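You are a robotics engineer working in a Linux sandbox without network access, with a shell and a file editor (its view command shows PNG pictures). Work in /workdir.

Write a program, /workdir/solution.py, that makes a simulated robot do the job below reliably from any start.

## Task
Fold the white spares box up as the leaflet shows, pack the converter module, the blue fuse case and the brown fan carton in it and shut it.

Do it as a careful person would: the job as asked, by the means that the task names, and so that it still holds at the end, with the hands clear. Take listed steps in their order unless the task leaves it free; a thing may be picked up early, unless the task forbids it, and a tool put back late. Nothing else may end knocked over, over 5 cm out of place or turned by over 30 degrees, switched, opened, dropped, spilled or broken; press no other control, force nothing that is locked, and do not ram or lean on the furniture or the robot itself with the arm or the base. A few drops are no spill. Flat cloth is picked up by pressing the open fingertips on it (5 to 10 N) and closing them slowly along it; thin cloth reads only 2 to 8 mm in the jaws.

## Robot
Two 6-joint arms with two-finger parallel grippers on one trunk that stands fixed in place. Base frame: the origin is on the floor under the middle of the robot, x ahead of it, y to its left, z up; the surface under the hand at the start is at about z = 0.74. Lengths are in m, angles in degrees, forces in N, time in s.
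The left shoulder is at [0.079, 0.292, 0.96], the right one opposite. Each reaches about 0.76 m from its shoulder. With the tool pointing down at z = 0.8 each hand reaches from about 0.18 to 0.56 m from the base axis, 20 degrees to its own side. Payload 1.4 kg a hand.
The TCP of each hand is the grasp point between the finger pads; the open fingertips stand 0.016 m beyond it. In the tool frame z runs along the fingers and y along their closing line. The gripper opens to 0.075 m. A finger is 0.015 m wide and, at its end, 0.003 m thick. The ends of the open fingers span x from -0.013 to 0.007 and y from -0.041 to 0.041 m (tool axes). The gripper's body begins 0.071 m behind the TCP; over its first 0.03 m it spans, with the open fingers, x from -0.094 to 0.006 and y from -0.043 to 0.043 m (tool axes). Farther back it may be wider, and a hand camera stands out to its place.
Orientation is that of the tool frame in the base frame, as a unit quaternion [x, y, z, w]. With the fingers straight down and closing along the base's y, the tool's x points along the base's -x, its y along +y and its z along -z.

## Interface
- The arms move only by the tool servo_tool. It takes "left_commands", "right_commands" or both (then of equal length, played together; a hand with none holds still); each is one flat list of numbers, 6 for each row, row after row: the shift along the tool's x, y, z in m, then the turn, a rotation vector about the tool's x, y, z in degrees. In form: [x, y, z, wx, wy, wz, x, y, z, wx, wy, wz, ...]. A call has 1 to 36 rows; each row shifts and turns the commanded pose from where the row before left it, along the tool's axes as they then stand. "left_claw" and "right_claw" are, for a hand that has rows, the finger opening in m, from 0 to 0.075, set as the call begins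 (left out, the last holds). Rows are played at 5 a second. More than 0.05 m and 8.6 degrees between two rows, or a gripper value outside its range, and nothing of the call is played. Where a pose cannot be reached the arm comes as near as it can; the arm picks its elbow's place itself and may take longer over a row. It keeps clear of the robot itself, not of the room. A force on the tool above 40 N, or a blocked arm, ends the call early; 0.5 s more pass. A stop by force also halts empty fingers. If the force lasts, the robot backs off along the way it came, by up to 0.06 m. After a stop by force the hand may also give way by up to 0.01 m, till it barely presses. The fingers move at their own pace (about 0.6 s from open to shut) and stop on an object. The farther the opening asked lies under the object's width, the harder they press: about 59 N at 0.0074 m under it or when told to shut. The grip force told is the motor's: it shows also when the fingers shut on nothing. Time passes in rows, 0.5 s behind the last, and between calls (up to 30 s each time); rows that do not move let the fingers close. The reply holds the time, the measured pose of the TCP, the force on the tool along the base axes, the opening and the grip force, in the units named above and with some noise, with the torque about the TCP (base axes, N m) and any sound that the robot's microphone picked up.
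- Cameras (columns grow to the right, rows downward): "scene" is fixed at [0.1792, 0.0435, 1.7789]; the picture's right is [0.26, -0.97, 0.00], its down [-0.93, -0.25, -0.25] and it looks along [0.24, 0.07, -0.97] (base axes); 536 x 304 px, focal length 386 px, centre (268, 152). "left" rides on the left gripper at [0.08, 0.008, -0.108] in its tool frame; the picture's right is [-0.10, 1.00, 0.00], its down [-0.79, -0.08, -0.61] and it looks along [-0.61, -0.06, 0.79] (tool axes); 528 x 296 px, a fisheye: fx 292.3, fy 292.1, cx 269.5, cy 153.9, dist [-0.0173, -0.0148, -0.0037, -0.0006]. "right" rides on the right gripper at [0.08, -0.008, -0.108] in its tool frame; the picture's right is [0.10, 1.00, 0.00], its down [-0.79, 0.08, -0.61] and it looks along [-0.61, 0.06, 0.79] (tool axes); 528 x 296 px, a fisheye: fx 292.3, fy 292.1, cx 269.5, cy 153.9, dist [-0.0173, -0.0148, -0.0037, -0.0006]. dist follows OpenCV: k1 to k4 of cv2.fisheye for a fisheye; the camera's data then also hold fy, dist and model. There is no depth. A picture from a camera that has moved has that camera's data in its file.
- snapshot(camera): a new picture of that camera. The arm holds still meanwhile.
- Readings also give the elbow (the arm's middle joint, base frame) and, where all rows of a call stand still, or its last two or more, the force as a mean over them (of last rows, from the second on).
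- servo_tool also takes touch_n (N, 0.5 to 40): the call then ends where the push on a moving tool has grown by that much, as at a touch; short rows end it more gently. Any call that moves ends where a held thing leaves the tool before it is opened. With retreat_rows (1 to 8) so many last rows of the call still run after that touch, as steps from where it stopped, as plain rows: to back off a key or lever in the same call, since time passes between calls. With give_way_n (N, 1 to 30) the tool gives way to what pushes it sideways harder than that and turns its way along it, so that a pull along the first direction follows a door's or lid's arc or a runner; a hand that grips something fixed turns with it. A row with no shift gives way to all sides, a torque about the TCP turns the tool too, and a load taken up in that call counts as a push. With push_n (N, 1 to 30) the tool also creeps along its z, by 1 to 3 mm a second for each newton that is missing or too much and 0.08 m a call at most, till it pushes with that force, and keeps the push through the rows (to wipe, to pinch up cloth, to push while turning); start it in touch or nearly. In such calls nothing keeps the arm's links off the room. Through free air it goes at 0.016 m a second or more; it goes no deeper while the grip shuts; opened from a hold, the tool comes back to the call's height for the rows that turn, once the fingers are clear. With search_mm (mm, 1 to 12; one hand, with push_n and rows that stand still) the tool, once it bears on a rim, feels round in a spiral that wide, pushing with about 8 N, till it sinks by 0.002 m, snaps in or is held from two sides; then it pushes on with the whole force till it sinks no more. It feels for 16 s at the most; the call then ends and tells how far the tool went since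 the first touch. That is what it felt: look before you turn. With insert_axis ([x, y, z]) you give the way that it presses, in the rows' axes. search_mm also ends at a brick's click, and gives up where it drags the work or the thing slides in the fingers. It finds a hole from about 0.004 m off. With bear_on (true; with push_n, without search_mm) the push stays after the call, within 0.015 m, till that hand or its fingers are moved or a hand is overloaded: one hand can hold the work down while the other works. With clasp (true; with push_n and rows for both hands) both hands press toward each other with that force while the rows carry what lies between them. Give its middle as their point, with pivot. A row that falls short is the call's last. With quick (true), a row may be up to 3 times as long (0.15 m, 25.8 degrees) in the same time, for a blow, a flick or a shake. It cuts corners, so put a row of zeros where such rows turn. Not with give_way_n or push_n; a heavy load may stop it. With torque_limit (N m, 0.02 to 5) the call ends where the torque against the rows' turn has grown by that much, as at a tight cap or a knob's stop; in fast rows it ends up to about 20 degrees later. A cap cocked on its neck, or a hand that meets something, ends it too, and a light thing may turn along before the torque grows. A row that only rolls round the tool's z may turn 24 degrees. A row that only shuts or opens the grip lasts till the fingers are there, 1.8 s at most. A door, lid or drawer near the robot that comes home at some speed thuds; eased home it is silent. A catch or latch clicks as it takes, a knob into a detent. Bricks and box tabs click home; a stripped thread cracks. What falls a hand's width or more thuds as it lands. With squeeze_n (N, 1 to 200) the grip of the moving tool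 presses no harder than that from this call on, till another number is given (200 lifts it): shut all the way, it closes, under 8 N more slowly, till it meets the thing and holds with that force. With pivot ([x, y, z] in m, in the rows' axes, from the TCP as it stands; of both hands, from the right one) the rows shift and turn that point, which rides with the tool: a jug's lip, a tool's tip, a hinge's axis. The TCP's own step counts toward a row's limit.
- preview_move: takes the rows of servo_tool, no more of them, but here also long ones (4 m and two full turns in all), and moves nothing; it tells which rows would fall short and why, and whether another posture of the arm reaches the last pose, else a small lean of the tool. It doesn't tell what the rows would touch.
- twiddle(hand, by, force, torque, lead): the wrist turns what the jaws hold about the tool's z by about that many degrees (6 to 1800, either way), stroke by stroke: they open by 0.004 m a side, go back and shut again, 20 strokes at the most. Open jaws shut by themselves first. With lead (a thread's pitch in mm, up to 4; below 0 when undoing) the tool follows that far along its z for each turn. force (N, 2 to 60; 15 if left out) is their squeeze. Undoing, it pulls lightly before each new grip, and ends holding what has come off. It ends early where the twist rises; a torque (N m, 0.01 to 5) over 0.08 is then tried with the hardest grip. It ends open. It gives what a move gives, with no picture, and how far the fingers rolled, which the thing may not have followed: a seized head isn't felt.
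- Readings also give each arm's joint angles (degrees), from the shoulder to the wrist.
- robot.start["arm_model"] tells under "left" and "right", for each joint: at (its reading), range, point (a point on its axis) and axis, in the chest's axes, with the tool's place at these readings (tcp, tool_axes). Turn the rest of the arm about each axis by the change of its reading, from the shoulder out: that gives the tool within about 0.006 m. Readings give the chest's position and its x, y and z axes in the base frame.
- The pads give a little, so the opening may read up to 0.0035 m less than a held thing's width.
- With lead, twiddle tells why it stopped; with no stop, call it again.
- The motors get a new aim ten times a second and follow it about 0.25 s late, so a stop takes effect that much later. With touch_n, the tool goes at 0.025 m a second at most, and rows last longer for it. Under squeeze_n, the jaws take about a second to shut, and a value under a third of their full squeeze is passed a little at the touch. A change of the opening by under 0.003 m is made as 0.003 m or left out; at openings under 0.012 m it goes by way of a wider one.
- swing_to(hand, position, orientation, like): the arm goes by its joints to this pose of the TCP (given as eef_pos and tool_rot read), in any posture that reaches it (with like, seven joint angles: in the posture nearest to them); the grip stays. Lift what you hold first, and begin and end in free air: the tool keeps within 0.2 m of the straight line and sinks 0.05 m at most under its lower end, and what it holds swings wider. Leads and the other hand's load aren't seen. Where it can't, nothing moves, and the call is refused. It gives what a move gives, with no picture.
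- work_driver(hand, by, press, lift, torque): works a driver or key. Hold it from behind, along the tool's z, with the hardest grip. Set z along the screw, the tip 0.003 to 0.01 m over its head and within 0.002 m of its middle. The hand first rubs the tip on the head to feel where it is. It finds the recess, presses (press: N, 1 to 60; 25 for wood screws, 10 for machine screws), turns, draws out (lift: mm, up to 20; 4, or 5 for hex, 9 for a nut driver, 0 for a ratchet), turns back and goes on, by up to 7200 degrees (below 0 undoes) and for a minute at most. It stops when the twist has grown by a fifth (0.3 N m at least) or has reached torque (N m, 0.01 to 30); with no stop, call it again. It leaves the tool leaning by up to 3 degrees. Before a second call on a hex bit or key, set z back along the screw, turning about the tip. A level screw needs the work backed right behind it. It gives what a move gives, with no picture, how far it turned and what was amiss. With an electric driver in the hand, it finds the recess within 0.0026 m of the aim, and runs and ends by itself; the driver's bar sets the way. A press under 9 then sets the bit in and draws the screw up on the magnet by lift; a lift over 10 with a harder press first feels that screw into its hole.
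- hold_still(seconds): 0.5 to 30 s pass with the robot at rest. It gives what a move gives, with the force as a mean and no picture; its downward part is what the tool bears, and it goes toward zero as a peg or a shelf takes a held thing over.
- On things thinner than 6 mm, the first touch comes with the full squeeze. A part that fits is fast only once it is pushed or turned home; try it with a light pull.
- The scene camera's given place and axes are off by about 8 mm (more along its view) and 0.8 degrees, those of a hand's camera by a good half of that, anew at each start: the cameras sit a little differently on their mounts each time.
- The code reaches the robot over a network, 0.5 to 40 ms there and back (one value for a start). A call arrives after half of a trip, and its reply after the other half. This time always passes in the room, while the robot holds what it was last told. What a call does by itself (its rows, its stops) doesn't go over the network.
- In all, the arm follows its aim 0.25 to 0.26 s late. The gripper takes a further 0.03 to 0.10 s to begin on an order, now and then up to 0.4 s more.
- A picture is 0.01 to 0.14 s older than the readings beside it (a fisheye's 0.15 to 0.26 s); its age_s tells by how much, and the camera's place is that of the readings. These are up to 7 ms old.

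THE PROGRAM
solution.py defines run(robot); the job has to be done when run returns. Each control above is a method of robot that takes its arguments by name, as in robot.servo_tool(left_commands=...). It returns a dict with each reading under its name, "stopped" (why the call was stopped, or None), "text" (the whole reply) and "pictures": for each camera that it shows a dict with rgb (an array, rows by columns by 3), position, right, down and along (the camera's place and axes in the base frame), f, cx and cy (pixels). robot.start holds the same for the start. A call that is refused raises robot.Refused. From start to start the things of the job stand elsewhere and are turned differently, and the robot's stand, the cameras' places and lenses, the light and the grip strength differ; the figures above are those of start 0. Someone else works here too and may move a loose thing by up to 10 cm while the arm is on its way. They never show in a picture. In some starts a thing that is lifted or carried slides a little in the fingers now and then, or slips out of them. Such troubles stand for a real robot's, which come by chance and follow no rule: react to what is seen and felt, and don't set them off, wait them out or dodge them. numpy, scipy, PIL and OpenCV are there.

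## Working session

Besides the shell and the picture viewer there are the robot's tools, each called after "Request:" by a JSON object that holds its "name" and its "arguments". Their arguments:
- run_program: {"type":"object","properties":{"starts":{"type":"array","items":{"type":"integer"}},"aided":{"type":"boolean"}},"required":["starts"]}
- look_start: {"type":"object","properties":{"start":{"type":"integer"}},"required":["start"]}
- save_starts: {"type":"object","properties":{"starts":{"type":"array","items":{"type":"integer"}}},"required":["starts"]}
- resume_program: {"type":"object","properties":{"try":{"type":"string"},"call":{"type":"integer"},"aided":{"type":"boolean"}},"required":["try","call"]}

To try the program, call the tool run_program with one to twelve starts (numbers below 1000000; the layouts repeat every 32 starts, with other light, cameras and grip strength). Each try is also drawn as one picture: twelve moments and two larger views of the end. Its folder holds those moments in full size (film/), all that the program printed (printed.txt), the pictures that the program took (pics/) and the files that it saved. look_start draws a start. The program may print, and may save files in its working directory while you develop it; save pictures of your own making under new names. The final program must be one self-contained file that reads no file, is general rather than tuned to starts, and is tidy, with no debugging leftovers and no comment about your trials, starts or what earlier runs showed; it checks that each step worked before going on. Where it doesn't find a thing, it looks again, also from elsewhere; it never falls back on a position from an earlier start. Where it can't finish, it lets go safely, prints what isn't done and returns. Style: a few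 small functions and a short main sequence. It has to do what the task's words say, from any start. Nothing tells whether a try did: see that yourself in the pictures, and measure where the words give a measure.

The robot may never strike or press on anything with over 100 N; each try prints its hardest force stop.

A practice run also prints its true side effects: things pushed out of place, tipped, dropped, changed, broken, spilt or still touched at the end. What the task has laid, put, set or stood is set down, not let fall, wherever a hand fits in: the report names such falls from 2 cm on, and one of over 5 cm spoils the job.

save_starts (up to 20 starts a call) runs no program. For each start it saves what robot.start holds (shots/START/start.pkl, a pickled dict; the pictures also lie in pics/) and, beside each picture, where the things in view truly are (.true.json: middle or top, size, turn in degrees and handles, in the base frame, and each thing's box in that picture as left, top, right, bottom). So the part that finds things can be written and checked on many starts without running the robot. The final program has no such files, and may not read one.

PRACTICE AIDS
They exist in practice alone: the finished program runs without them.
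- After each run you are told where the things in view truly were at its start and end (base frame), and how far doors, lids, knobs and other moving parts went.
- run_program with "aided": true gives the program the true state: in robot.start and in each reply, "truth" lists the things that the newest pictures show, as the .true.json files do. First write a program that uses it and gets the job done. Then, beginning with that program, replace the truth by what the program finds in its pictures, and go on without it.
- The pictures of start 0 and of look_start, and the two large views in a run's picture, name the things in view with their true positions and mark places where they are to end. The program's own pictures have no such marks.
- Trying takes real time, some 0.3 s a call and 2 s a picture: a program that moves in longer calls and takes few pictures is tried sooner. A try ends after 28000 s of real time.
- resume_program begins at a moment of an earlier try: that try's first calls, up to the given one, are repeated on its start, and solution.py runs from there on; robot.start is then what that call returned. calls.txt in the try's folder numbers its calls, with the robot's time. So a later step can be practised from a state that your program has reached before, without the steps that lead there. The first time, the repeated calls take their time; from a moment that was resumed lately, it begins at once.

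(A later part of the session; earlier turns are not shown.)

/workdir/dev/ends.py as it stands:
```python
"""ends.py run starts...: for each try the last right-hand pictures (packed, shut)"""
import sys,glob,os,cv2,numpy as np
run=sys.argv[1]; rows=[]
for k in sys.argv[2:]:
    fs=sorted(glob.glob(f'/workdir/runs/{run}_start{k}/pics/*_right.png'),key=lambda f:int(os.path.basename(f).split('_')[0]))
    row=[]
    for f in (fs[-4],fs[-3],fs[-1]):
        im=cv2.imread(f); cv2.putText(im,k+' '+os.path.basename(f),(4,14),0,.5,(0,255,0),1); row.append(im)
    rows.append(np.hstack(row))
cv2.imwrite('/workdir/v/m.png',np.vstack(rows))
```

Request:
{"name": "run_program", "arguments": {"starts": [96,97,99,101,103,106,109,112,115,118,122,126]}}

```text
start 96: the program ran to its end; ended at 2380 s after 1158 calls; force stops 1, the hardest at 40 N; side effects: none; picture: runs/121_start96/film.png
truly, at the start (base frame, m): white spares box middle [0.415, 0.133, 0.741], turned -5.0 degrees; converter module middle [0.571, -0.081, 0.749], turned -130.0 degrees; white spares box inside top [0.415, 0.135, 0.743], turned -5.0 degrees; blue fuse case middle [0.405, -0.308, 0.749], turned -120.0 degrees; brown fan carton middle [0.433, -0.145, 0.749], turned 18.0 degrees; white spares box left side middle [0.287, 0.144, 0.741], turned to 0.0 degrees (shut 90.0, open 0.0); white spares box inner wall middle [0.4, -0.034, 0.741], turned to -0.0 degrees (shut 90.0, open 0.0); white spares box left front ear middle [0.278, 0.037, 0.741], turned to -0.0 degrees (shut 90.0, open 0.0); white spares box wall top middle [0.403, -0.005, 0.741], turned to -0.0 degrees (shut 90.0, open 0.0); white spares box left back ear middle [0.297, 0.251, 0.741], turned to 0.0 degrees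 (shut 90.0, open 0.0); white spares box front wall middle [0.406, 0.025, 0.741], turned to -0.0 degrees (shut 90.0, open 0.0); white spares box back wall middle [0.424, 0.241, 0.741], turned to -0.0 degrees (shut 90.0, open 0.0); white spares box right front ear middle [0.533, 0.015, 0.741], turned to -0.0 degrees (shut 90.0, open 0.0); white spares box right side middle [0.543, 0.122, 0.741], turned to 0.0 degrees (shut 90.0, open 0.0); white spares box left lid wing middle [0.317, 0.357, 0.741], turned to 0.0 degrees (shut 90.0, open 0.0); white spares box lid middle [0.433, 0.343, 0.741], turned to 0.0 degrees (shut 90.0, open 0.0)
truly, at the end (base frame, m): white spares box middle [0.428, 0.017, 0.741], turned -4.0 degrees; converter module middle [0.399, 0.052, 0.752], turned 176.0 degrees; white spares box inside top [0.428, 0.018, 0.743], turned -4.0 degrees; blue fuse case middle [0.385, -0.009, 0.752], turned 176.0 degrees; brown fan carton middle [0.471, 0.005, 0.752], turned -4.0 degrees; white spares box left back ear middle [0.36, 0.1, 0.768], turned to 89.5 degrees (shut 90.0, open 0.0)
truly, parts that move: white spares box left side turns from 90 (shut) to 0 (open) degrees: 0 at the start, 0 to 136.8 on the way, 89.5 at the end; white spares box inner wall turns from 90 (shut) to 0 (open) degrees: -0 at the start, -0.9 to 109.5 on the way, 88.6 at the end; white spares box left front ear turns from 90 (shut) to 0 (open) degrees: -0 at the start, -4.4 to 141.3 on the way, 89.6 at the end; white spares box wall top turns from 90 (shut) to 0 (open) degrees: -0 at the start, -0.1 to 106.1 on the way, 90.6 at the end; white spares box left back ear turns from 90 (shut) to 0 (open) degrees: 0 at the start, -4.4 to 141.5 on the way, 89.5 at the end; white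 spares box front wall turns from 90 (shut) to 0 (open) degrees: -0 at the start, -2.1 to 91.7 on the way, 89.5 at the end; white spares box back wall turns from 90 (shut) to 0 (open) degrees: -0 at the start, -1.6 to 90.5 on the way, 87.6 at the end; white spares box right front ear turns from 90 (shut) to 0 (open) degrees: -0 at the start, -5.8 to 141.2 on the way, 89.6 at the end
The box is folded, packed and shut.

start 97: the program ran to its end; ended at 2536 s after 1219 calls; force stops 3, the hardest at 40 N; side effects: none; picture: runs/121_start97/film.png
truly, at the start (base frame, m): white spares box middle [0.376, 0.101, 0.741], turned -3.0 degrees; converter module middle [0.631, -0.025, 0.749], turned 103.0 degrees; white spares box inside top [0.376, 0.103, 0.743], turned -3.0 degrees; blue fuse case middle [0.373, -0.229, 0.749], turned -26.0 degrees; brown fan carton middle [0.34, -0.15, 0.749], turned 95.0 degrees; white spares box inner wall middle [0.368, -0.066, 0.741], turned to -0.0 degrees (shut 90.0, open 0.0); white spares box wall top middle [0.37, -0.037, 0.741], turned to -0.0 degrees (shut 90.0, open 0.0); white spares box front wall middle [0.371, -0.007, 0.741], turned to -0.0 degrees (shut 90.0, open 0.0); white spares box left front ear middle [0.243, 0.0, 0.741], turned to -0.0 degrees (shut 90.0, open 0.0); white spares box left side middle [0.248, 0.107, 0.741], turned to 0.0 degrees (shut 90.0, open 0.0); white spares box left back ear middle [0.253, 0.215, 0.741], turned to 0.0 degrees (shut 90.0, open 0.0); white spares box right front ear middle [0.499, -0.012, 0.741], turned to -0.0 degrees (shut 90.0, open 0.0); white spares box back wall middle [0.381, 0.21, 0.741], turned to -0.0 degrees (shut 90.0, open 0.0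); white spares box right side middle [0.504, 0.096, 0.741], turned to 0.0 degrees (shut 90.0, open 0.0); white spares box left lid wing middle [0.268, 0.321, 0.741], turned to 0.0 degrees (shut 90.0, open 0.0); white spares box lid middle [0.386, 0.312, 0.741], turned to 0.0 degrees (shut 90.0, open 0.0)
truly, at the end (base frame, m): white spares box middle [0.416, 0.04, 0.741], turned 0.0 degrees; converter module middle [0.382, 0.071, 0.752], turned 0.0 degrees; white spares box inside top [0.416, 0.041, 0.743], turned 0.0 degrees; blue fuse case middle [0.377, 0.012, 0.752], turned 0.0 degrees; brown fan carton middle [0.464, 0.03, 0.752], turned 0.0 degrees; white spares box left back ear middle [0.344, 0.118, 0.768], turned to 89.5 degrees (shut 90.0, open 0.0); white spares box back wall middle [0.416, 0.122, 0.768], turned to 87.6 degrees (shut 90.0, open 0.0)
truly, parts that move: white spares box inner wall turns from 90 (shut) to 0 (open) degrees: -0 at the start, -0.6 to 109.2 on the way, 88 at the end; white spares box wall top turns from 90 (shut) to 0 (open) degrees: -0 at the start, -0.1 to 106.6 on the way, 91.2 at the end; white spares box front wall turns from 90 (shut) to 0 (open) degrees: -0 at the start, -2.2 to 91.5 on the way, 89.5 at the end; white spares box left front ear turns from 90 (shut) to 0 (open) degrees: -0 at the start, -6.3 to 140.5 on the way, 89.6 at the end; white spares box left side turns from 90 (shut) to 0 (open) degrees: 0 at the start, 0 to 137.7 on the way, 89.5 at the end; white spares box left back ear turns from 90 (shut) to 0 (open) degrees: 0 at the start, -6.3 to 141.2 on the way, 89.5 at the end; white spares box right front ear turns from 90 (shut) to 0 (open) degrees: -0 at the start, -4.7 to 141.1 on the way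, 89.6 at the end; white spares box back wall turns from 90 (shut) to 0 (open) degrees: -0 at the start, -0.9 to 90.5 on the way, 87.6 at the end
The box is folded, packed and shut.

start 99: the program ran to its end; ended at 2324 s after 1128 calls; force stops 2, the hardest at 40 N; side effects: none; picture: runs/121_start99/film.png
truly, at the start (base frame, m): white spares box middle [0.389, 0.181, 0.741], turned -23.0 degrees; converter module middle [0.558, -0.089, 0.749], turned 11.0 degrees; white spares box inside top [0.389, 0.183, 0.743], turned -23.0 degrees; blue fuse case middle [0.377, -0.158, 0.749], turned 146.0 degrees; brown fan carton middle [0.456, -0.059, 0.749], turned 110.0 degrees; white spares box left front ear middle [0.229, 0.132, 0.741], turned to -0.0 degrees (shut 90.0, open 0.0); white spares box inner wall middle [0.323, 0.027, 0.741], turned to -0.0 degrees (shut 90.0, open 0.0); white spares box left side middle [0.271, 0.231, 0.741], turned to 0.0 degrees (shut 90.0, open 0.0); white spares box front wall middle [0.346, 0.082, 0.741], turned to -0.0 degrees (shut 90.0, open 0.0); white spares box wall top middle [0.335, 0.054, 0.741], turned to -0.0 degrees (shut 90.0, open 0.0); white spares box right front ear middle [0.465, 0.032, 0.741], turned to -0.0 degrees (shut 90.0, open 0.0); white spares box left back ear middle [0.313, 0.33, 0.741], turned to 0.0 degrees (shut 90.0, open 0.0); white spares box back wall middle [0.431, 0.281, 0.741], turned to -0.0 degrees (shut 90.0, open 0.0); white spares box right side middle [0.507, 0.131, 0.741], turned to 0.0 degrees (shut 90.0, open 0.0); white spares box right back ear middle [0.549, 0.23, 0.741], turned to 0.0 degrees (shut 90.0, open 0.0); white spares box left lid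 wing middle [0.364, 0.425, 0.741], turned to 0.0 degrees (shut 90.0, open 0.0)
truly, at the end (base frame, m): white spares box middle [0.42, 0.011, 0.741], turned -4.0 degrees; converter module middle [0.392, 0.047, 0.752], turned -4.0 degrees; white spares box inside top [0.42, 0.013, 0.743], turned -4.0 degrees; blue fuse case middle [0.383, -0.014, 0.752], turned 176.0 degrees; brown fan carton middle [0.466, -0.003, 0.752], turned 176.0 degrees; white spares box left back ear middle [0.354, 0.094, 0.768], turned to 89.5 degrees (shut 90.0, open 0.0)
truly, parts that move: white spares box left front ear turns from 90 (shut) to 0 (open) degrees: -0 at the start, -3.5 to 139.8 on the way, 89.6 at the end; white spares box inner wall turns from 90 (shut) to 0 (open) degrees: -0 at the start, -0.1 to 110.1 on the way, 90.1 at the end; white spares box left side turns from 90 (shut) to 0 (open) degrees: 0 at the start, 0 to 136.3 on the way, 89.5 at the end; white spares box front wall turns from 90 (shut) to 0 (open) degrees: -0 at the start, -2 to 91.5 on the way, 89.5 at the end; white spares box wall top turns from 90 (shut) to 0 (open) degrees: -0 at the start, -0.2 to 99.4 on the way, 89.1 at the end; white spares box right front ear turns from 90 (shut) to 0 (open) degrees: -0 at the start, -4.4 to 140.5 on the way, 89.6 at the end; white spares box left back ear turns from 90 (shut) to 0 (open) degrees: 0 at the start, -3.5 to 141.5 on the way, 89.5 at the end; white spares box back wall turns from 90 (shut) to 0 (open) degrees: -0 at the start, -1.3 to 90.5 on the way, 87.6 at the end
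The box is folded, packed and shut.

start 101: the program ran to its end; ended at 2374 s after 1182 calls; force stops 3, the hardest at 40 N; side effects: none; picture: runs/121_start101/film.png
truly, at the start (base frame, m): white spares box middle [0.439, 0.263, 0.741], turned 0.0 degrees; converter module middle [0.616, -0.034, 0.749], turned -111.0 degrees; white spares box inside top [0.439, 0.265, 0.743], turned 0.0 degrees; blue fuse case middle [0.356, -0.069, 0.749], turned 36.0 degrees; brown fan carton middle [0.473, -0.016, 0.749], turned 55.0 degrees; white spares box left side middle [0.311, 0.264, 0.741], turned to 0.0 degrees (shut 90.0, open 0.0); white spares box left front ear middle [0.31, 0.156, 0.741], turned to -0.0 degrees (shut 90.0, open 0.0); white spares box left back ear middle [0.312, 0.371, 0.741], turned to 0.0 degrees (shut 90.0, open 0.0); white spares box front wall middle [0.438, 0.155, 0.741], turned to -0.0 degrees (shut 90.0, open 0.0); white spares box back wall middle [0.44, 0.371, 0.741], turned to -0.0 degrees (shut 90.0, open 0.0); white spares box wall top middle [0.438, 0.125, 0.741], turned to -0.0 degrees (shut 90.0, open 0.0); white spares box inner wall middle [0.438, 0.095, 0.741], turned to -0.0 degrees (shut 90.0, open 0.0); white spares box left lid wing middle [0.323, 0.478, 0.741], turned to 0.0 degrees (shut 90.0, open 0.0); white spares box lid middle [0.44, 0.474, 0.741], turned to 0.0 degrees (shut 90.0, open 0.0); white spares box right side middle [0.567, 0.262, 0.741], turned to 0.0 degrees (shut 90.0, open 0.0); white spares box right front ear middle [0.566, 0.155, 0.741], turned to -0.0 degrees (shut 90.0, open 0.0)
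truly, at the end (base frame, m): white spares box middle [0.407, 0.017, 0.741], turned -3.0 degrees; converter module middle [0.378, 0.05, 0.752], turned 177.0 degrees; white spares box inside top [0.407, 0.019, 0.743], turned -3.0 degrees; blue fuse case middle [0.369, -0.008, 0.752], turned -3.0 degrees; brown fan carton middle [0.453, 0.004, 0.752], turned 87.0 degrees; white spares box left back ear middle [0.339, 0.1, 0.768], turned to 89.5 degrees (shut 90.0, open 0.0)
truly, parts that move: white spares box left side turns from 90 (shut) to 0 (open) degrees: 0 at the start, 0 to 137.1 on the way, 89.5 at the end; white spares box left front ear turns from 90 (shut) to 0 (open) degrees: -0 at the start, -5.1 to 141.1 on the way, 89.6 at the end; white spares box left back ear turns from 90 (shut) to 0 (open) degrees: 0 at the start, -5.1 to 141.5 on the way, 89.5 at the end; white spares box front wall turns from 90 (shut) to 0 (open) degrees: -0 at the start, -1.2 to 91.6 on the way, 89.5 at the end; white spares box back wall turns from 90 (shut) to 0 (open) degrees: -0 at the start, -1.2 to 90.5 on the way, 87.6 at the end; white spares box wall top turns from 90 (shut) to 0 (open) degrees: -0 at the start, -0.2 to 105.2 on the way, 91.1 at the end; white spares box inner wall turns from 90 (shut) to 0 (open) degrees: -0 at the start, -0.1 to 108.9 on the way, 88.2 at the end; white spares box left lid wing turns from 90 (shut) to 0 (open) degrees: 0 at the start, 0 to 157.6 on the way, 94.2 at the end
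The box is folded, packed and shut.

start 103: the program ran to its end; ended at 2311 s after 1125 calls; force stops 2, the hardest at 40 N; side effects: none; picture: runs/121_start103/film.png
truly, at the start (base frame, m): white spares box middle [0.515, 0.206, 0.741], turned 31.0 degrees; converter module middle [0.41, -0.032, 0.749], turned -176.0 degrees; white spares box inside top [0.514, 0.207, 0.743], turned 31.0 degrees; blue fuse case middle [0.692, -0.027, 0.749], turned 38.0 degrees; brown fan carton middle [0.51, -0.075, 0.749], turned -35.0 degrees; white spares box left back ear middle [0.35, 0.233, 0.741], turned to 0.0 degrees (shut 90.0, open 0.0); white spares box left lid wing middle [0.304, 0.33, 0.741], turned to 0.0 degrees (shut 90.0, open 0.0); white spares box left side middle [0.404, 0.14, 0.741], turned to 0.0 degrees (shut 90.0, open 0.0); white spares box back wall middle [0.459, 0.299, 0.741], turned to -0.0 degrees (shut 90.0, open 0.0); white spares box lid middle [0.407, 0.387, 0.741], turned to -0.0 degrees (shut 90.0, open 0.0); white spares box left front ear middle [0.46, 0.048, 0.741], turned to -0.0 degrees (shut 90.0, open 0.0); white spares box lid flap middle [0.356, 0.472, 0.741], turned to 0.0 degrees (shut 90.0, open 0.0); white spares box front wall middle [0.57, 0.112, 0.741], turned to -0.0 degrees (shut 90.0, open 0.0); white spares box right back ear middle [0.57, 0.363, 0.741], turned to 0.0 degrees (shut 90.0, open 0.0); white spares box right lid wing middle [0.506, 0.45, 0.741], turned to 0.0 degrees (shut 90.0, open 0.0); white spares box wall top middle [0.585, 0.087, 0.741], turned to -0.0 degrees (shut 90.0, open 0.0)
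truly, at the end (base frame, m): white spares box middle [0.422, 0.029, 0.741], turned 0.0 degrees; converter module middle [0.386, 0.062, 0.752], turned 179.0 degrees; white spares box inside top [0.422, 0.031, 0.743], turned 0.0 degrees; blue fuse case middle [0.387, 0.001, 0.752], turned -1.0 degrees; brown fan carton middle [0.469, 0.02, 0.752], turned 1.0 degrees; white spares box left back ear middle [0.35, 0.107, 0.768], turned to 89.5 degrees (shut 90.0, open 0.0); white spares box back wall middle [0.422, 0.112, 0.768], turned to 87.6 degrees (shut 90.0, open 0.0)
truly, parts that move: white spares box left back ear turns from 90 (shut) to 0 (open) degrees: 0 at the start, -4 to 142.1 on the way, 89.5 at the end; white spares box left lid wing turns from 90 (shut) to 0 (open) degrees: 0 at the start, 0 to 156.3 on the way, 92.8 at the end; white spares box left side turns from 90 (shut) to 0 (open) degrees: 0 at the start, 0 to 136.5 on the way, 89.5 at the end; white spares box back wall turns from 90 (shut) to 0 (open) degrees: -0 at the start, -1.1 to 90.5 on the way, 87.6 at the end; white spares box lid turns from 90 (shut) to 0 (open) degrees: -0 at the start, -0.3 to 92 on the way, 91.8 at the end; white spares box left front ear turns from 90 (shut) to 0 (open) degrees: -0 at the start, -4 to 140.5 on the way, 89.6 at the end; white spares box lid flap turns from 90 (shut) to 0 (open) degrees: 0 at the start, 0 to 150.3 on the way, 87.8 at the end; white spares box front wall turns from 90 (shut) to 0 (open) degrees: -0 at the start, -0.9 to 91.7 on the way, 89.5 at the end
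The box is folded, packed and shut.

start 106: the program ran to its end; ended at 2446 s after 1194 calls; force stops 6, the hardest at 40 N; side effects: none; picture: runs/121_start106/film.png
truly, at the start (base frame, m): white spares box middle [0.458, 0.269, 0.741], turned -3.0 degrees; converter module middle [0.35, -0.025, 0.749], turned 77.0 degrees; white spares box inside top [0.458, 0.27, 0.743], turned -3.0 degrees; blue fuse case middle [0.577, 0.019, 0.749], turned -158.0 degrees; brown fan carton middle [0.517, -0.099, 0.749], turned -151.0 degrees; white spares box left side middle [0.33, 0.276, 0.741], turned to 0.0 degrees (shut 90.0, open 0.0); white spares box left front ear middle [0.324, 0.169, 0.741], turned to -0.0 degrees (shut 90.0, open 0.0); white spares box front wall middle [0.452, 0.161, 0.741], turned to -0.0 degrees (shut 90.0, open 0.0); white spares box left back ear middle [0.336, 0.383, 0.741], turned to 0.0 degrees (shut 90.0, open 0.0); white spares box wall top middle [0.45, 0.131, 0.741], turned to -0.0 degrees (shut 90.0, open 0.0); white spares box inner wall middle [0.448, 0.102, 0.741], turned to -0.0 degrees (shut 90.0, open 0.0); white spares box back wall middle [0.464, 0.377, 0.741], turned to -0.0 degrees (shut 90.0, open 0.0); white spares box left lid wing middle [0.353, 0.49, 0.741], turned to 0.0 degrees (shut 90.0, open 0.0); white spares box right side middle [0.586, 0.261, 0.741], turned to 0.0 degrees (shut 90.0, open 0.0); white spares box right front ear middle [0.579, 0.154, 0.741], turned to -0.0 degrees (shut 90.0, open 0.0); white spares box lid middle [0.47, 0.48, 0.741], turned to 0.0 degrees (shut 90.0, open 0.0)
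truly, at the end (base frame, m): white spares box middle [0.434, 0.042, 0.741], turned -1.0 degrees; converter module middle [0.4, 0.078, 0.752], turned -1.0 degrees; white spares box inside top [0.434, 0.044, 0.743], turned -1.0 degrees; blue fuse case middle [0.405, 0.018, 0.752], turned 179.0 degrees; brown fan carton middle [0.482, 0.031, 0.752], turned 179.0 degrees; white spares box left back ear middle [0.363, 0.122, 0.768], turned to 89.5 degrees (shut 90.0, open 0.0); white spares box back wall middle [0.435, 0.125, 0.768], turned to 87.6 degrees (shut 90.0, open 0.0)
truly, parts that move: white spares box left side turns from 90 (shut) to 0 (open) degrees: 0 at the start, 0 to 137.3 on the way, 89.5 at the end; white spares box left front ear turns from 90 (shut) to 0 (open) degrees: -0 at the start, -5.5 to 140.5 on the way, 89.6 at the end; white spares box front wall turns from 90 (shut) to 0 (open) degrees: -0 at the start, -1.5 to 91.5 on the way, 89.5 at the end; white spares box left back ear turns from 90 (shut) to 0 (open) degrees: 0 at the start, -5.5 to 141.4 on the way, 89.5 at the end; white spares box wall top turns from 90 (shut) to 0 (open) degrees: -0 at the start, -0.2 to 105.5 on the way, 90 at the end; white spares box inner wall turns from 90 (shut) to 0 (open) degrees: -0 at the start, -0.1 to 106.7 on the way, 89.3 at the end; white spares box back wall turns from 90 (shut) to 0 (open) degrees: -0 at the start, -1.4 to 90.5 on the way, 87.6 at the end; white spares box left lid wing turns from 90 (shut) to 0 (open) degrees: 0 at the start, 0 to 159.8 on the way, 95.1 at the end
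The box is folded, packed and shut.

start 109: the program ran to its end; ended at 2386 s after 1183 calls; force stops 5, the hardest at 40 N; side effects: none; picture: runs/121_start109/film.png
truly, at the start (base frame, m): white spares box middle [0.468, 0.199, 0.741], turned 5.0 degrees; converter module middle [0.3, -0.06, 0.749], turned -21.0 degrees; white spares box inside top [0.468, 0.2, 0.743], turned 5.0 degrees; blue fuse case middle [0.308, -0.206, 0.749], turned -13.0 degrees; brown fan carton middle [0.577, -0.058, 0.749], turned 18.0 degrees; white spares box left side middle [0.34, 0.188, 0.741], turned to 0.0 degrees (shut 90.0, open 0.0); white spares box left front ear middle [0.349, 0.081, 0.741], turned to -0.0 degrees (shut 90.0, open 0.0); white spares box left back ear middle [0.331, 0.295, 0.741], turned to 0.0 degrees (shut 90.0, open 0.0); white spares box front wall middle [0.477, 0.091, 0.741], turned to -0.0 degrees (shut 90.0, open 0.0); white spares box wall top middle [0.479, 0.061, 0.741], turned to -0.0 degrees (shut 90.0, open 0.0); white spares box inner wall middle [0.482, 0.032, 0.741], turned to -0.0 degrees (shut 90.0, open 0.0); white spares box back wall middle [0.459, 0.307, 0.741], turned to -0.0 degrees (shut 90.0, open 0.0); white spares box left lid wing middle [0.333, 0.403, 0.741], turned to 0.0 degrees (shut 90.0, open 0.0); white spares box right side middle [0.596, 0.209, 0.741], turned to 0.0 degrees (shut 90.0, open 0.0); white spares box right front ear middle [0.604, 0.102, 0.741], turned to -0.0 degrees (shut 90.0, open 0.0); white spares box lid middle [0.45, 0.409, 0.741], turned to 0.0 degrees (shut 90.0, open 0.0)
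truly, at the end (base frame, m): white spares box middle [0.408, 0.038, 0.741], turned -6.0 degrees; converter module middle [0.377, 0.074, 0.752], turned -6.0 degrees; white spares box inside top [0.409, 0.04, 0.743], turned -6.0 degrees; blue fuse case middle [0.37, 0.014, 0.752], turned -6.0 degrees; brown fan carton middle [0.456, 0.021, 0.752], turned -5.0 degrees; white spares box left back ear middle [0.345, 0.124, 0.768], turned to 89.5 degrees (shut 90.0, open 0.0); white spares box back wall middle [0.417, 0.121, 0.768], turned to 87.6 degrees (shut 90.0, open 0.0)
truly, parts that move: white spares box left side turns from 90 (shut) to 0 (open) degrees: 0 at the start, 0 to 138.1 on the way, 89.5 at the end; white spares box left front ear turns from 90 (shut) to 0 (open) degrees: -0 at the start, -7.1 to 141 on the way, 89.6 at the end; white spares box left back ear turns from 90 (shut) to 0 (open) degrees: 0 at the start, -7 to 140.5 on the way, 89.5 at the end; white spares box front wall turns from 90 (shut) to 0 (open) degrees: -0 at the start, -2.6 to 91.4 on the way, 89.5 at the end; white spares box wall top turns from 90 (shut) to 0 (open) degrees: -0 at the start, -0.1 to 99.3 on the way, 89.7 at the end; white spares box inner wall turns from 90 (shut) to 0 (open) degrees: -0 at the start, -1.4 to 109.6 on the way, 89.5 at the end; white spares box back wall turns from 90 (shut) to 0 (open) degrees: -0 at the start, -1.3 to 90.5 on the way, 87.6 at the end; white spares box left lid wing turns from 90 (shut) to 0 (open) degrees: 0 at the start, 0 to 155.4 on the way, 92.6 at the end
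The box is folded, packed and shut.

start 112: the program ran to its end; ended at 2572 s after 1290 calls; force stops 3, the hardest at 40 N; side effects: none; picture: runs/121_start112/film.png
truly, at the start (base frame, m): white spares box middle [0.409, 0.278, 0.741], turned 30.0 degrees; converter module middle [0.586, -0.069, 0.749], turned 53.0 degrees; white spares box inside top [0.408, 0.28, 0.743], turned 30.0 degrees; blue fuse case middle [0.336, -0.019, 0.749], turned 99.0 degrees; brown fan carton middle [0.483, -0.085, 0.749], turned -156.0 degrees; white spares box left side middle [0.297, 0.215, 0.741], turned to 0.0 degrees (shut 90.0, open 0.0); white spares box left back ear middle [0.244, 0.308, 0.741], turned to 0.0 degrees (shut 90.0, open 0.0); white spares box back wall middle [0.355, 0.372, 0.741], turned to -0.0 degrees (shut 90.0, open 0.0); white spares box left front ear middle [0.351, 0.121, 0.741], turned to -0.0 degrees (shut 90.0, open 0.0); white spares box left lid wing middle [0.2, 0.407, 0.741], turned to 0.0 degrees (shut 90.0, open 0.0); white spares box front wall middle [0.462, 0.184, 0.741], turned to -0.0 degrees (shut 90.0, open 0.0); white spares box lid middle [0.304, 0.462, 0.741], turned to -0.0 degrees (shut 90.0, open 0.0); white spares box wall top middle [0.477, 0.158, 0.741], turned to -0.0 degrees (shut 90.0, open 0.0); white spares box right side middle [0.52, 0.342, 0.741], turned to 0.0 degrees (shut 90.0, open 0.0); white spares box right back ear middle [0.467, 0.435, 0.741], turned to 0.0 degrees (shut 90.0, open 0.0); white spares box inner wall middle [0.491, 0.133, 0.741], turned to -0.0 degrees (shut 90.0, open 0.0)
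truly, at the end (base frame, m): white spares box middle [0.42, 0.023, 0.741], turned -1.0 degrees; converter module middle [0.385, 0.057, 0.752], turned -2.0 degrees; white spares box inside top [0.42, 0.024, 0.743], turned -1.0 degrees; blue fuse case middle [0.382, -0.004, 0.752], turned -2.0 degrees; brown fan carton middle [0.462, 0.011, 0.752], turned -180.0 degrees; white spares box left back ear middle [0.349, 0.103, 0.768], turned to 89.5 degrees (shut 90.0, open 0.0)
truly, parts that move: white spares box left side turns from 90 (shut) to 0 (open) degrees: 0 at the start, 0 to 137.3 on the way, 89.5 at the end; white spares box left back ear turns from 90 (shut) to 0 (open) degrees: 0 at the start, -5.6 to 141.5 on the way, 89.5 at the end; white spares box back wall turns from 90 (shut) to 0 (open) degrees: -0 at the start, -1.2 to 90.5 on the way, 87.6 at the end; white spares box left front ear turns from 90 (shut) to 0 (open) degrees: -0 at the start, -5.6 to 140.2 on the way, 89.6 at the end; white spares box left lid wing turns from 90 (shut) to 0 (open) degrees: 0 at the start, 0 to 156 on the way, 93.3 at the end; white spares box front wall turns from 90 (shut) to 0 (open) degrees: -0 at the start, -1.2 to 91.4 on the way, 89.5 at the end; white spares box lid turns from 90 (shut) to 0 (open) degrees: -0 at the start, -0.3 to 92 on the way, 91.8 at the end; white spares box wall top turns from 90 (shut) to 0 (open) degrees: -0 at the start, -0.1 to 93.5 on the way, 89.3 at the end
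The box is folded, packed and shut.

start 115: the program ran to its end; ended at 2391 s after 1163 calls; force stops 2, the hardest at 40 N; side effects: none; picture: runs/121_start115/film.png
truly, at the start (base frame, m): white spares box middle [0.456, 0.11, 0.741], turned 34.0 degrees; converter module middle [0.592, -0.187, 0.749], turned 111.0 degrees; white spares box inside top [0.455, 0.112, 0.743], turned 34.0 degrees; blue fuse case middle [0.407, -0.252, 0.749], turned -34.0 degrees; brown fan carton middle [0.402, -0.15, 0.749], turned -141.0 degrees; white spares box left back ear middle [0.29, 0.129, 0.741], turned to 0.0 degrees (shut 90.0, open 0.0); white spares box left side middle [0.349, 0.039, 0.741], turned to 0.0 degrees (shut 90.0, open 0.0); white spares box back wall middle [0.396, 0.2, 0.741], turned to -0.0 degrees (shut 90.0, open 0.0); white spares box left lid wing middle [0.239, 0.224, 0.741], turned to 0.0 degrees (shut 90.0, open 0.0); white spares box lid middle [0.339, 0.286, 0.741], turned to -0.0 degrees (shut 90.0, open 0.0); white spares box left front ear middle [0.408, -0.05, 0.741], turned to -0.0 degrees (shut 90.0, open 0.0); white spares box front wall middle [0.516, 0.02, 0.741], turned to -0.0 degrees (shut 90.0, open 0.0); white spares box wall top middle [0.532, -0.005, 0.741], turned to -0.0 degrees (shut 90.0, open 0.0); white spares box right back ear middle [0.503, 0.271, 0.741], turned to 0.0 degrees (shut 90.0, open 0.0); white spares box right side middle [0.563, 0.181, 0.741], turned to 0.0 degrees (shut 90.0, open 0.0); white spares box lid flap middle [0.285, 0.368, 0.741], turned to 0.0 degrees (shut 90.0, open 0.0)
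truly, at the end (base frame, m): white spares box middle [0.427, 0.039, 0.741], turned -1.0 degrees; converter module middle [0.393, 0.073, 0.752], turned 179.0 degrees; white spares box inside top [0.427, 0.041, 0.743], turned -1.0 degrees; blue fuse case middle [0.389, 0.013, 0.752], turned -1.0 degrees; brown fan carton middle [0.471, 0.029, 0.752], turned -91.0 degrees; white spares box left back ear middle [0.355, 0.119, 0.768], turned to 89.5 degrees (shut 90.0, open 0.0); white spares box back wall middle [0.427, 0.122, 0.768], turned to 87.6 degrees (shut 90.0, open 0.0)
truly, parts that move: white spares box left back ear turns from 90 (shut) to 0 (open) degrees: 0 at the start, -3.6 to 141.5 on the way, 89.5 at the end; white spares box left side turns from 90 (shut) to 0 (open) degrees: 0 at the start, 0 to 136.4 on the way, 89.5 at the end; white spares box back wall turns from 90 (shut) to 0 (open) degrees: -0 at the start, -1.4 to 90.5 on the way, 87.6 at the end; white spares box left lid wing turns from 90 (shut) to 0 (open) degrees: 0 at the start, 0 to 160.1 on the way, 95.2 at the end; white spares box lid turns from 90 (shut) to 0 (open) degrees: -0 at the start, -0.5 to 92 on the way, 91.8 at the end; white spares box left front ear turns from 90 (shut) to 0 (open) degrees: -0 at the start, -3.7 to 140.1 on the way, 89.6 at the end; white spares box front wall turns from 90 (shut) to 0 (open) degrees: -0 at the start, -1.5 to 91.8 on the way, 89.5 at the end; white spares box wall top turns from 90 (shut) to 0 (open) degrees: -0 at the start, -0.1 to 104.3 on the way, 92.1 at the end
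The box is folded, packed and shut.

start 118: the program ran to its end; ended at 2499 s after 1231 calls; force stops 0; side effects: none; picture: runs/121_start118/film.png
truly, at the start (base frame, m): white spares box middle [0.504, 0.164, 0.741], turned -172.0 degrees; converter module middle [0.584, -0.33, 0.749], turned -4.0 degrees; white spares box inside top [0.504, 0.163, 0.743], turned -172.0 degrees; blue fuse case middle [0.383, -0.219, 0.749], turned 83.0 degrees; brown fan carton middle [0.595, -0.24, 0.749], turned 97.0 degrees; white spares box right side middle [0.377, 0.147, 0.741], turned to 0.0 degrees (shut 90.0, open 0.0); white spares box right back ear middle [0.391, 0.041, 0.741], turned to 0.0 degrees (shut 90.0, open 0.0); white spares box right lid wing middle [0.415, -0.064, 0.741], turned to 0.0 degrees (shut 90.0, open 0.0); white spares box right front ear middle [0.363, 0.254, 0.741], turned to -0.0 degrees (shut 90.0, open 0.0); white spares box lid flap middle [0.544, -0.143, 0.741], turned to 0.0 degrees (shut 90.0, open 0.0); white spares box back wall middle [0.518, 0.057, 0.741], turned to -0.0 degrees (shut 90.0, open 0.0); white spares box lid middle [0.531, -0.045, 0.741], turned to 0.0 degrees (shut 90.0, open 0.0); white spares box front wall middle [0.489, 0.272, 0.741], turned to -0.0 degrees (shut 90.0, open 0.0); white spares box wall top middle [0.486, 0.301, 0.741], turned to -0.0 degrees (shut 90.0, open 0.0); white spares box inner wall middle [0.482, 0.33, 0.741], turned to -0.0 degrees (shut 90.0, open 0.0)
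truly, at the end (base frame, m): white spares box middle [0.422, 0.026, 0.741], turned -4.0 degrees; converter module middle [0.391, 0.061, 0.752], turned -4.0 degrees; white spares box inside top [0.422, 0.027, 0.743], turned -4.0 degrees; blue fuse case middle [0.383, 0.0, 0.752], turned -4.0 degrees; brown fan carton middle [0.468, 0.012, 0.752], turned 86.0 degrees; white spares box left back ear middle [0.355, 0.109, 0.768], turned to 89.5 degrees (shut 90.0, open 0.0)
truly, parts that move: white spares box right side turns from 90 (shut) to 0 (open) degrees: 0 at the start, 0 to 140.3 on the way, 89.5 at the end; white spares box right back ear turns from 90 (shut) to 0 (open) degrees: 0 at the start, -11.6 to 141 on the way, 89.5 at the end; white spares box right lid wing turns from 90 (shut) to 0 (open) degrees: 0 at the start, 0 to 164.8 on the way, 95.3 at the end; white spares box right front ear turns from 90 (shut) to 0 (open) degrees: -0 at the start, -11.6 to 142 on the way, 89.6 at the end; white spares box lid flap turns from 90 (shut) to 0 (open) degrees: 0 at the start, 0 to 149.5 on the way, 87.8 at the end; white spares box back wall turns from 90 (shut) to 0 (open) degrees: -0 at the start, -1.3 to 90.5 on the way, 87.6 at the end; white spares box lid turns from 90 (shut) to 0 (open) degrees: 0 at the start, -0.9 to 92.1 on the way, 91.9 at the end; white spares box front wall turns from 90 (shut) to 0 (open) degrees: -0 at the start, -1.7 to 91.4 on the way, 89.5 at the end
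The box is folded, packed and shut.

start 122: the program ran to its end; ended at 2367 s after 1137 calls; force stops 1, the hardest at 40 N; side effects: none; picture: runs/121_start122/film.png
truly, at the start (base frame, m): white spares box middle [0.504, 0.171, 0.741], turned 45.0 degrees; converter module middle [0.642, -0.08, 0.749], turned 29.0 degrees; white spares box inside top [0.503, 0.172, 0.743], turned 45.0 degrees; blue fuse case middle [0.471, -0.202, 0.749], turned 39.0 degrees; brown fan carton middle [0.428, -0.052, 0.749], turned -120.0 degrees; white spares box left back ear middle [0.337, 0.157, 0.741], turned to 0.0 degrees (shut 90.0, open 0.0); white spares box left lid wing middle [0.269, 0.24, 0.741], turned to 0.0 degrees (shut 90.0, open 0.0); white spares box back wall middle [0.427, 0.248, 0.741], turned to -0.0 degrees (shut 90.0, open 0.0); white spares box left side middle [0.413, 0.08, 0.741], turned to 0.0 degrees (shut 90.0, open 0.0); white spares box lid middle [0.354, 0.321, 0.741], turned to -0.0 degrees (shut 90.0, open 0.0); white spares box lid flap middle [0.285, 0.39, 0.741], turned to 0.0 degrees (shut 90.0, open 0.0); white spares box left front ear middle [0.489, 0.005, 0.741], turned to -0.0 degrees (shut 90.0, open 0.0); white spares box right back ear middle [0.518, 0.338, 0.741], turned to 0.0 degrees (shut 90.0, open 0.0); white spares box right lid wing middle [0.435, 0.406, 0.741], turned to 0.0 degrees (shut 90.0, open 0.0); white spares box front wall middle [0.58, 0.094, 0.741], turned to -0.0 degrees (shut 90.0, open 0.0); white spares box right side middle [0.594, 0.262, 0.741], turned to 0.0 degrees (shut 90.0, open 0.0)
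truly, at the end (base frame, m): white spares box middle [0.411, 0.043, 0.741], turned -2.0 degrees; converter module middle [0.379, 0.078, 0.752], turned -2.0 degrees; white spares box inside top [0.411, 0.045, 0.743], turned -2.0 degrees; blue fuse case middle [0.375, 0.018, 0.752], turned -2.0 degrees; brown fan carton middle [0.457, 0.031, 0.752], turned -91.0 degrees; white spares box left back ear middle [0.341, 0.124, 0.768], turned to 89.5 degrees (shut 90.0, open 0.0); white spares box back wall middle [0.413, 0.126, 0.768], turned to 87.6 degrees (shut 90.0, open 0.0)
truly, parts that move: white spares box left back ear turns from 90 (shut) to 0 (open) degrees: 0 at the start, -4.5 to 140.6 on the way, 89.5 at the end; white spares box left lid wing turns from 90 (shut) to 0 (open) degrees: 0 at the start, 0 to 153 on the way, 91.2 at the end; white spares box back wall turns from 90 (shut) to 0 (open) degrees: -0 at the start, -1.1 to 90.5 on the way, 87.6 at the end; white spares box left side turns from 90 (shut) to 0 (open) degrees: 0 at the start, 0 to 136.8 on the way, 89.5 at the end; white spares box lid turns from 90 (shut) to 0 (open) degrees: -0 at the start, -0.3 to 92 on the way, 91.8 at the end; white spares box lid flap turns from 90 (shut) to 0 (open) degrees: 0 at the start, 0 to 148.3 on the way, 87.8 at the end; white spares box left front ear turns from 90 (shut) to 0 (open) degrees: -0 at the start, -4.5 to 140.6 on the way, 89.6 at the end; white spares box right back ear turns from 90 (shut) to 0 (open) degrees: 0 at the start, -6.1 to 141.1 on the way, 89.5 at the end
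The box is folded, packed and shut.

start 126: the program ran to its end; ended at 2495 s after 1203 calls; force stops 1, the hardest at 40 N; side effects: none; picture: runs/121_start126/film.png
truly, at the start (base frame, m): white spares box middle [0.404, 0.052, 0.741], turned 0.0 degrees; converter module middle [0.248, -0.262, 0.749], turned 104.0 degrees; white spares box inside top [0.404, 0.054, 0.743], turned 0.0 degrees; blue fuse case middle [0.411, -0.253, 0.749], turned -144.0 degrees; brown fan carton middle [0.503, -0.306, 0.749], turned -115.0 degrees; white spares box left side middle [0.276, 0.051, 0.741], turned to 0.0 degrees (shut 90.0, open 0.0); white spares box left front ear middle [0.277, -0.056, 0.741], turned to -0.0 degrees (shut 90.0, open 0.0); white spares box left back ear middle [0.276, 0.159, 0.741], turned to 0.0 degrees (shut 90.0, open 0.0); white spares box front wall middle [0.405, -0.056, 0.741], turned to -0.0 degrees (shut 90.0, open 0.0); white spares box wall top middle [0.405, -0.086, 0.741], turned to -0.0 degrees (shut 90.0, open 0.0); white spares box back wall middle [0.404, 0.16, 0.741], turned to -0.0 degrees (shut 90.0, open 0.0); white spares box inner wall middle [0.406, -0.115, 0.741], turned to -0.0 degrees (shut 90.0, open 0.0); white spares box left lid wing middle [0.285, 0.266, 0.741], turned to 0.0 degrees (shut 90.0, open 0.0); white spares box right side middle [0.533, 0.053, 0.741], turned to 0.0 degrees (shut 90.0, open 0.0); white spares box right front ear middle [0.533, -0.054, 0.741], turned to -0.0 degrees (shut 90.0, open 0.0); white spares box lid middle [0.403, 0.263, 0.741], turned to 0.0 degrees (shut 90.0, open 0.0)
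truly, at the end (base frame, m): white spares box middle [0.428, 0.034, 0.741], turned 0.0 degrees; converter module middle [0.397, 0.068, 0.752], turned 0.0 degrees; white spares box inside top [0.428, 0.036, 0.743], turned 0.0 degrees; blue fuse case middle [0.395, 0.007, 0.752], turned 180.0 degrees; brown fan carton middle [0.474, 0.023, 0.752], turned -90.0 degrees; white spares box left back ear middle [0.355, 0.112, 0.768], turned to 89.5 degrees (shut 90.0, open 0.0); white spares box back wall middle [0.428, 0.117, 0.768], turned to 87.6 degrees (shut 90.0, open 0.0)
truly, parts that move: white spares box left side turns from 90 (shut) to 0 (open) degrees: 0 at the start, 0 to 137 on the way, 89.5 at the end; white spares box left front ear turns from 90 (shut) to 0 (open) degrees: -0 at the start, -4.9 to 140.9 on the way, 89.6 at the end; white spares box left back ear turns from 90 (shut) to 0 (open) degrees: 0 at the start, -4.8 to 141.2 on the way, 89.5 at the end; white spares box front wall turns from 90 (shut) to 0 (open) degrees: -0 at the start, -0.8 to 91.5 on the way, 89.5 at the end; white spares box wall top turns from 90 (shut) to 0 (open) degrees: -0 at the start, -0.2 to 105.5 on the way, 90.5 at the end; white spares box back wall turns from 90 (shut) to 0 (open) degrees: -0 at the start, -1.3 to 90.5 on the way, 87.6 at the end; white spares box inner wall turns from 90 (shut) to 0 (open) degrees: -0 at the start, -0 to 109.6 on the way, 88.7 at the end; white spares box left lid wing turns from 90 (shut) to 0 (open) degrees: 0 at the start, 0 to 158 on the way, 93.9 at the end
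The box is folded, packed and shut.
```

```bash
cd /workdir; cmp solution.py v/bundle_121.py && echo same; python dev/ends.py 121 96 97 99 101 103 106 109 112 115 118 122 126
```

```text
same
```

View /workdir/v/m.png

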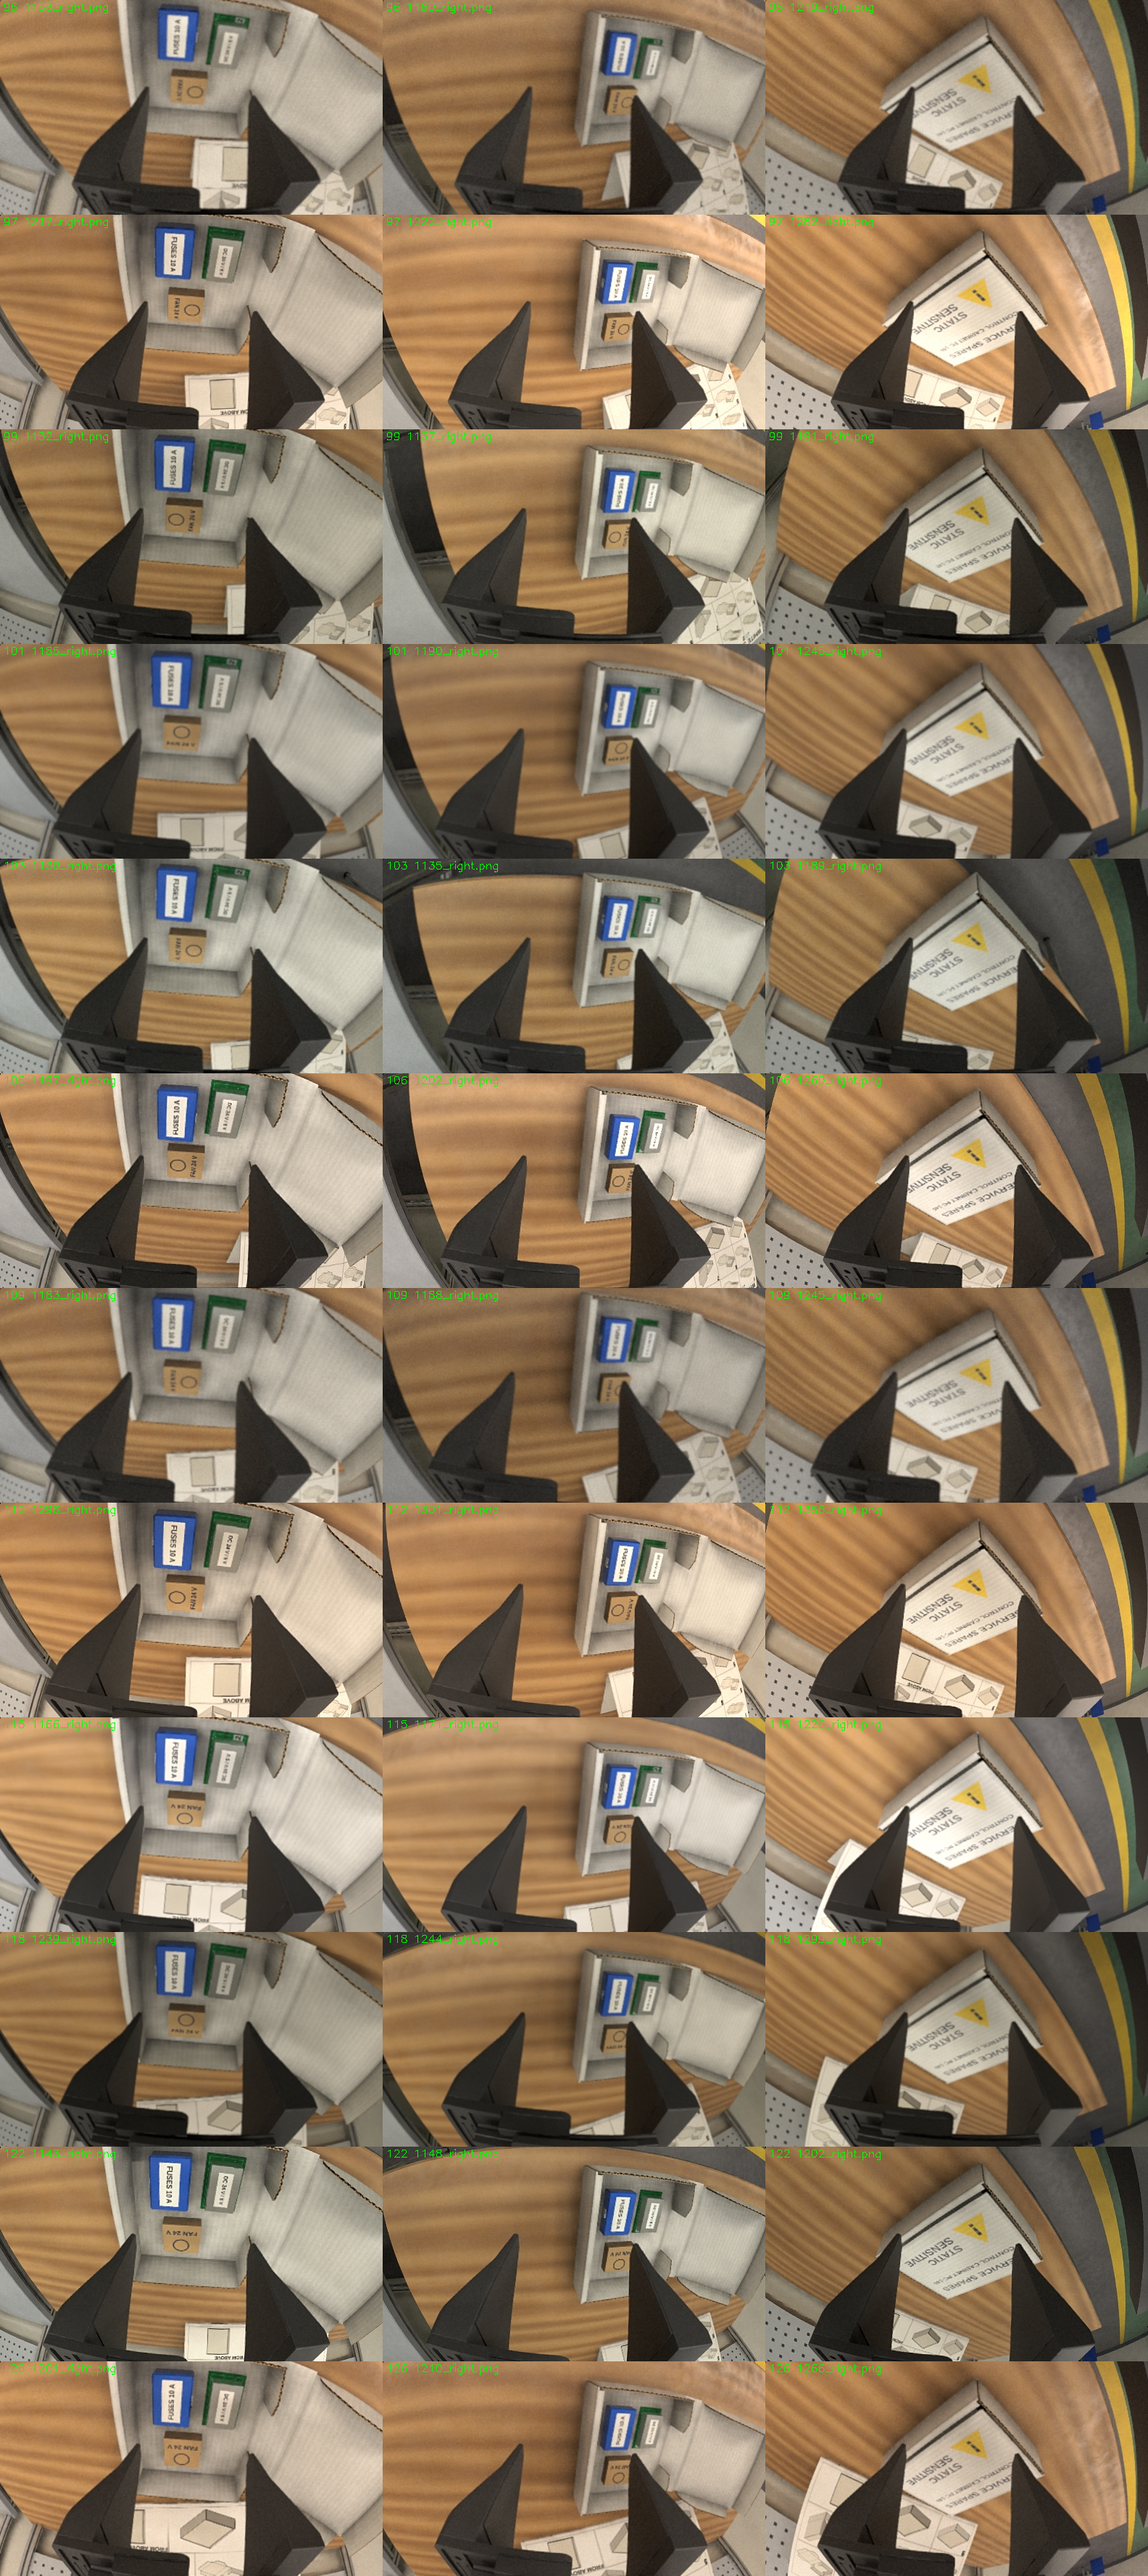

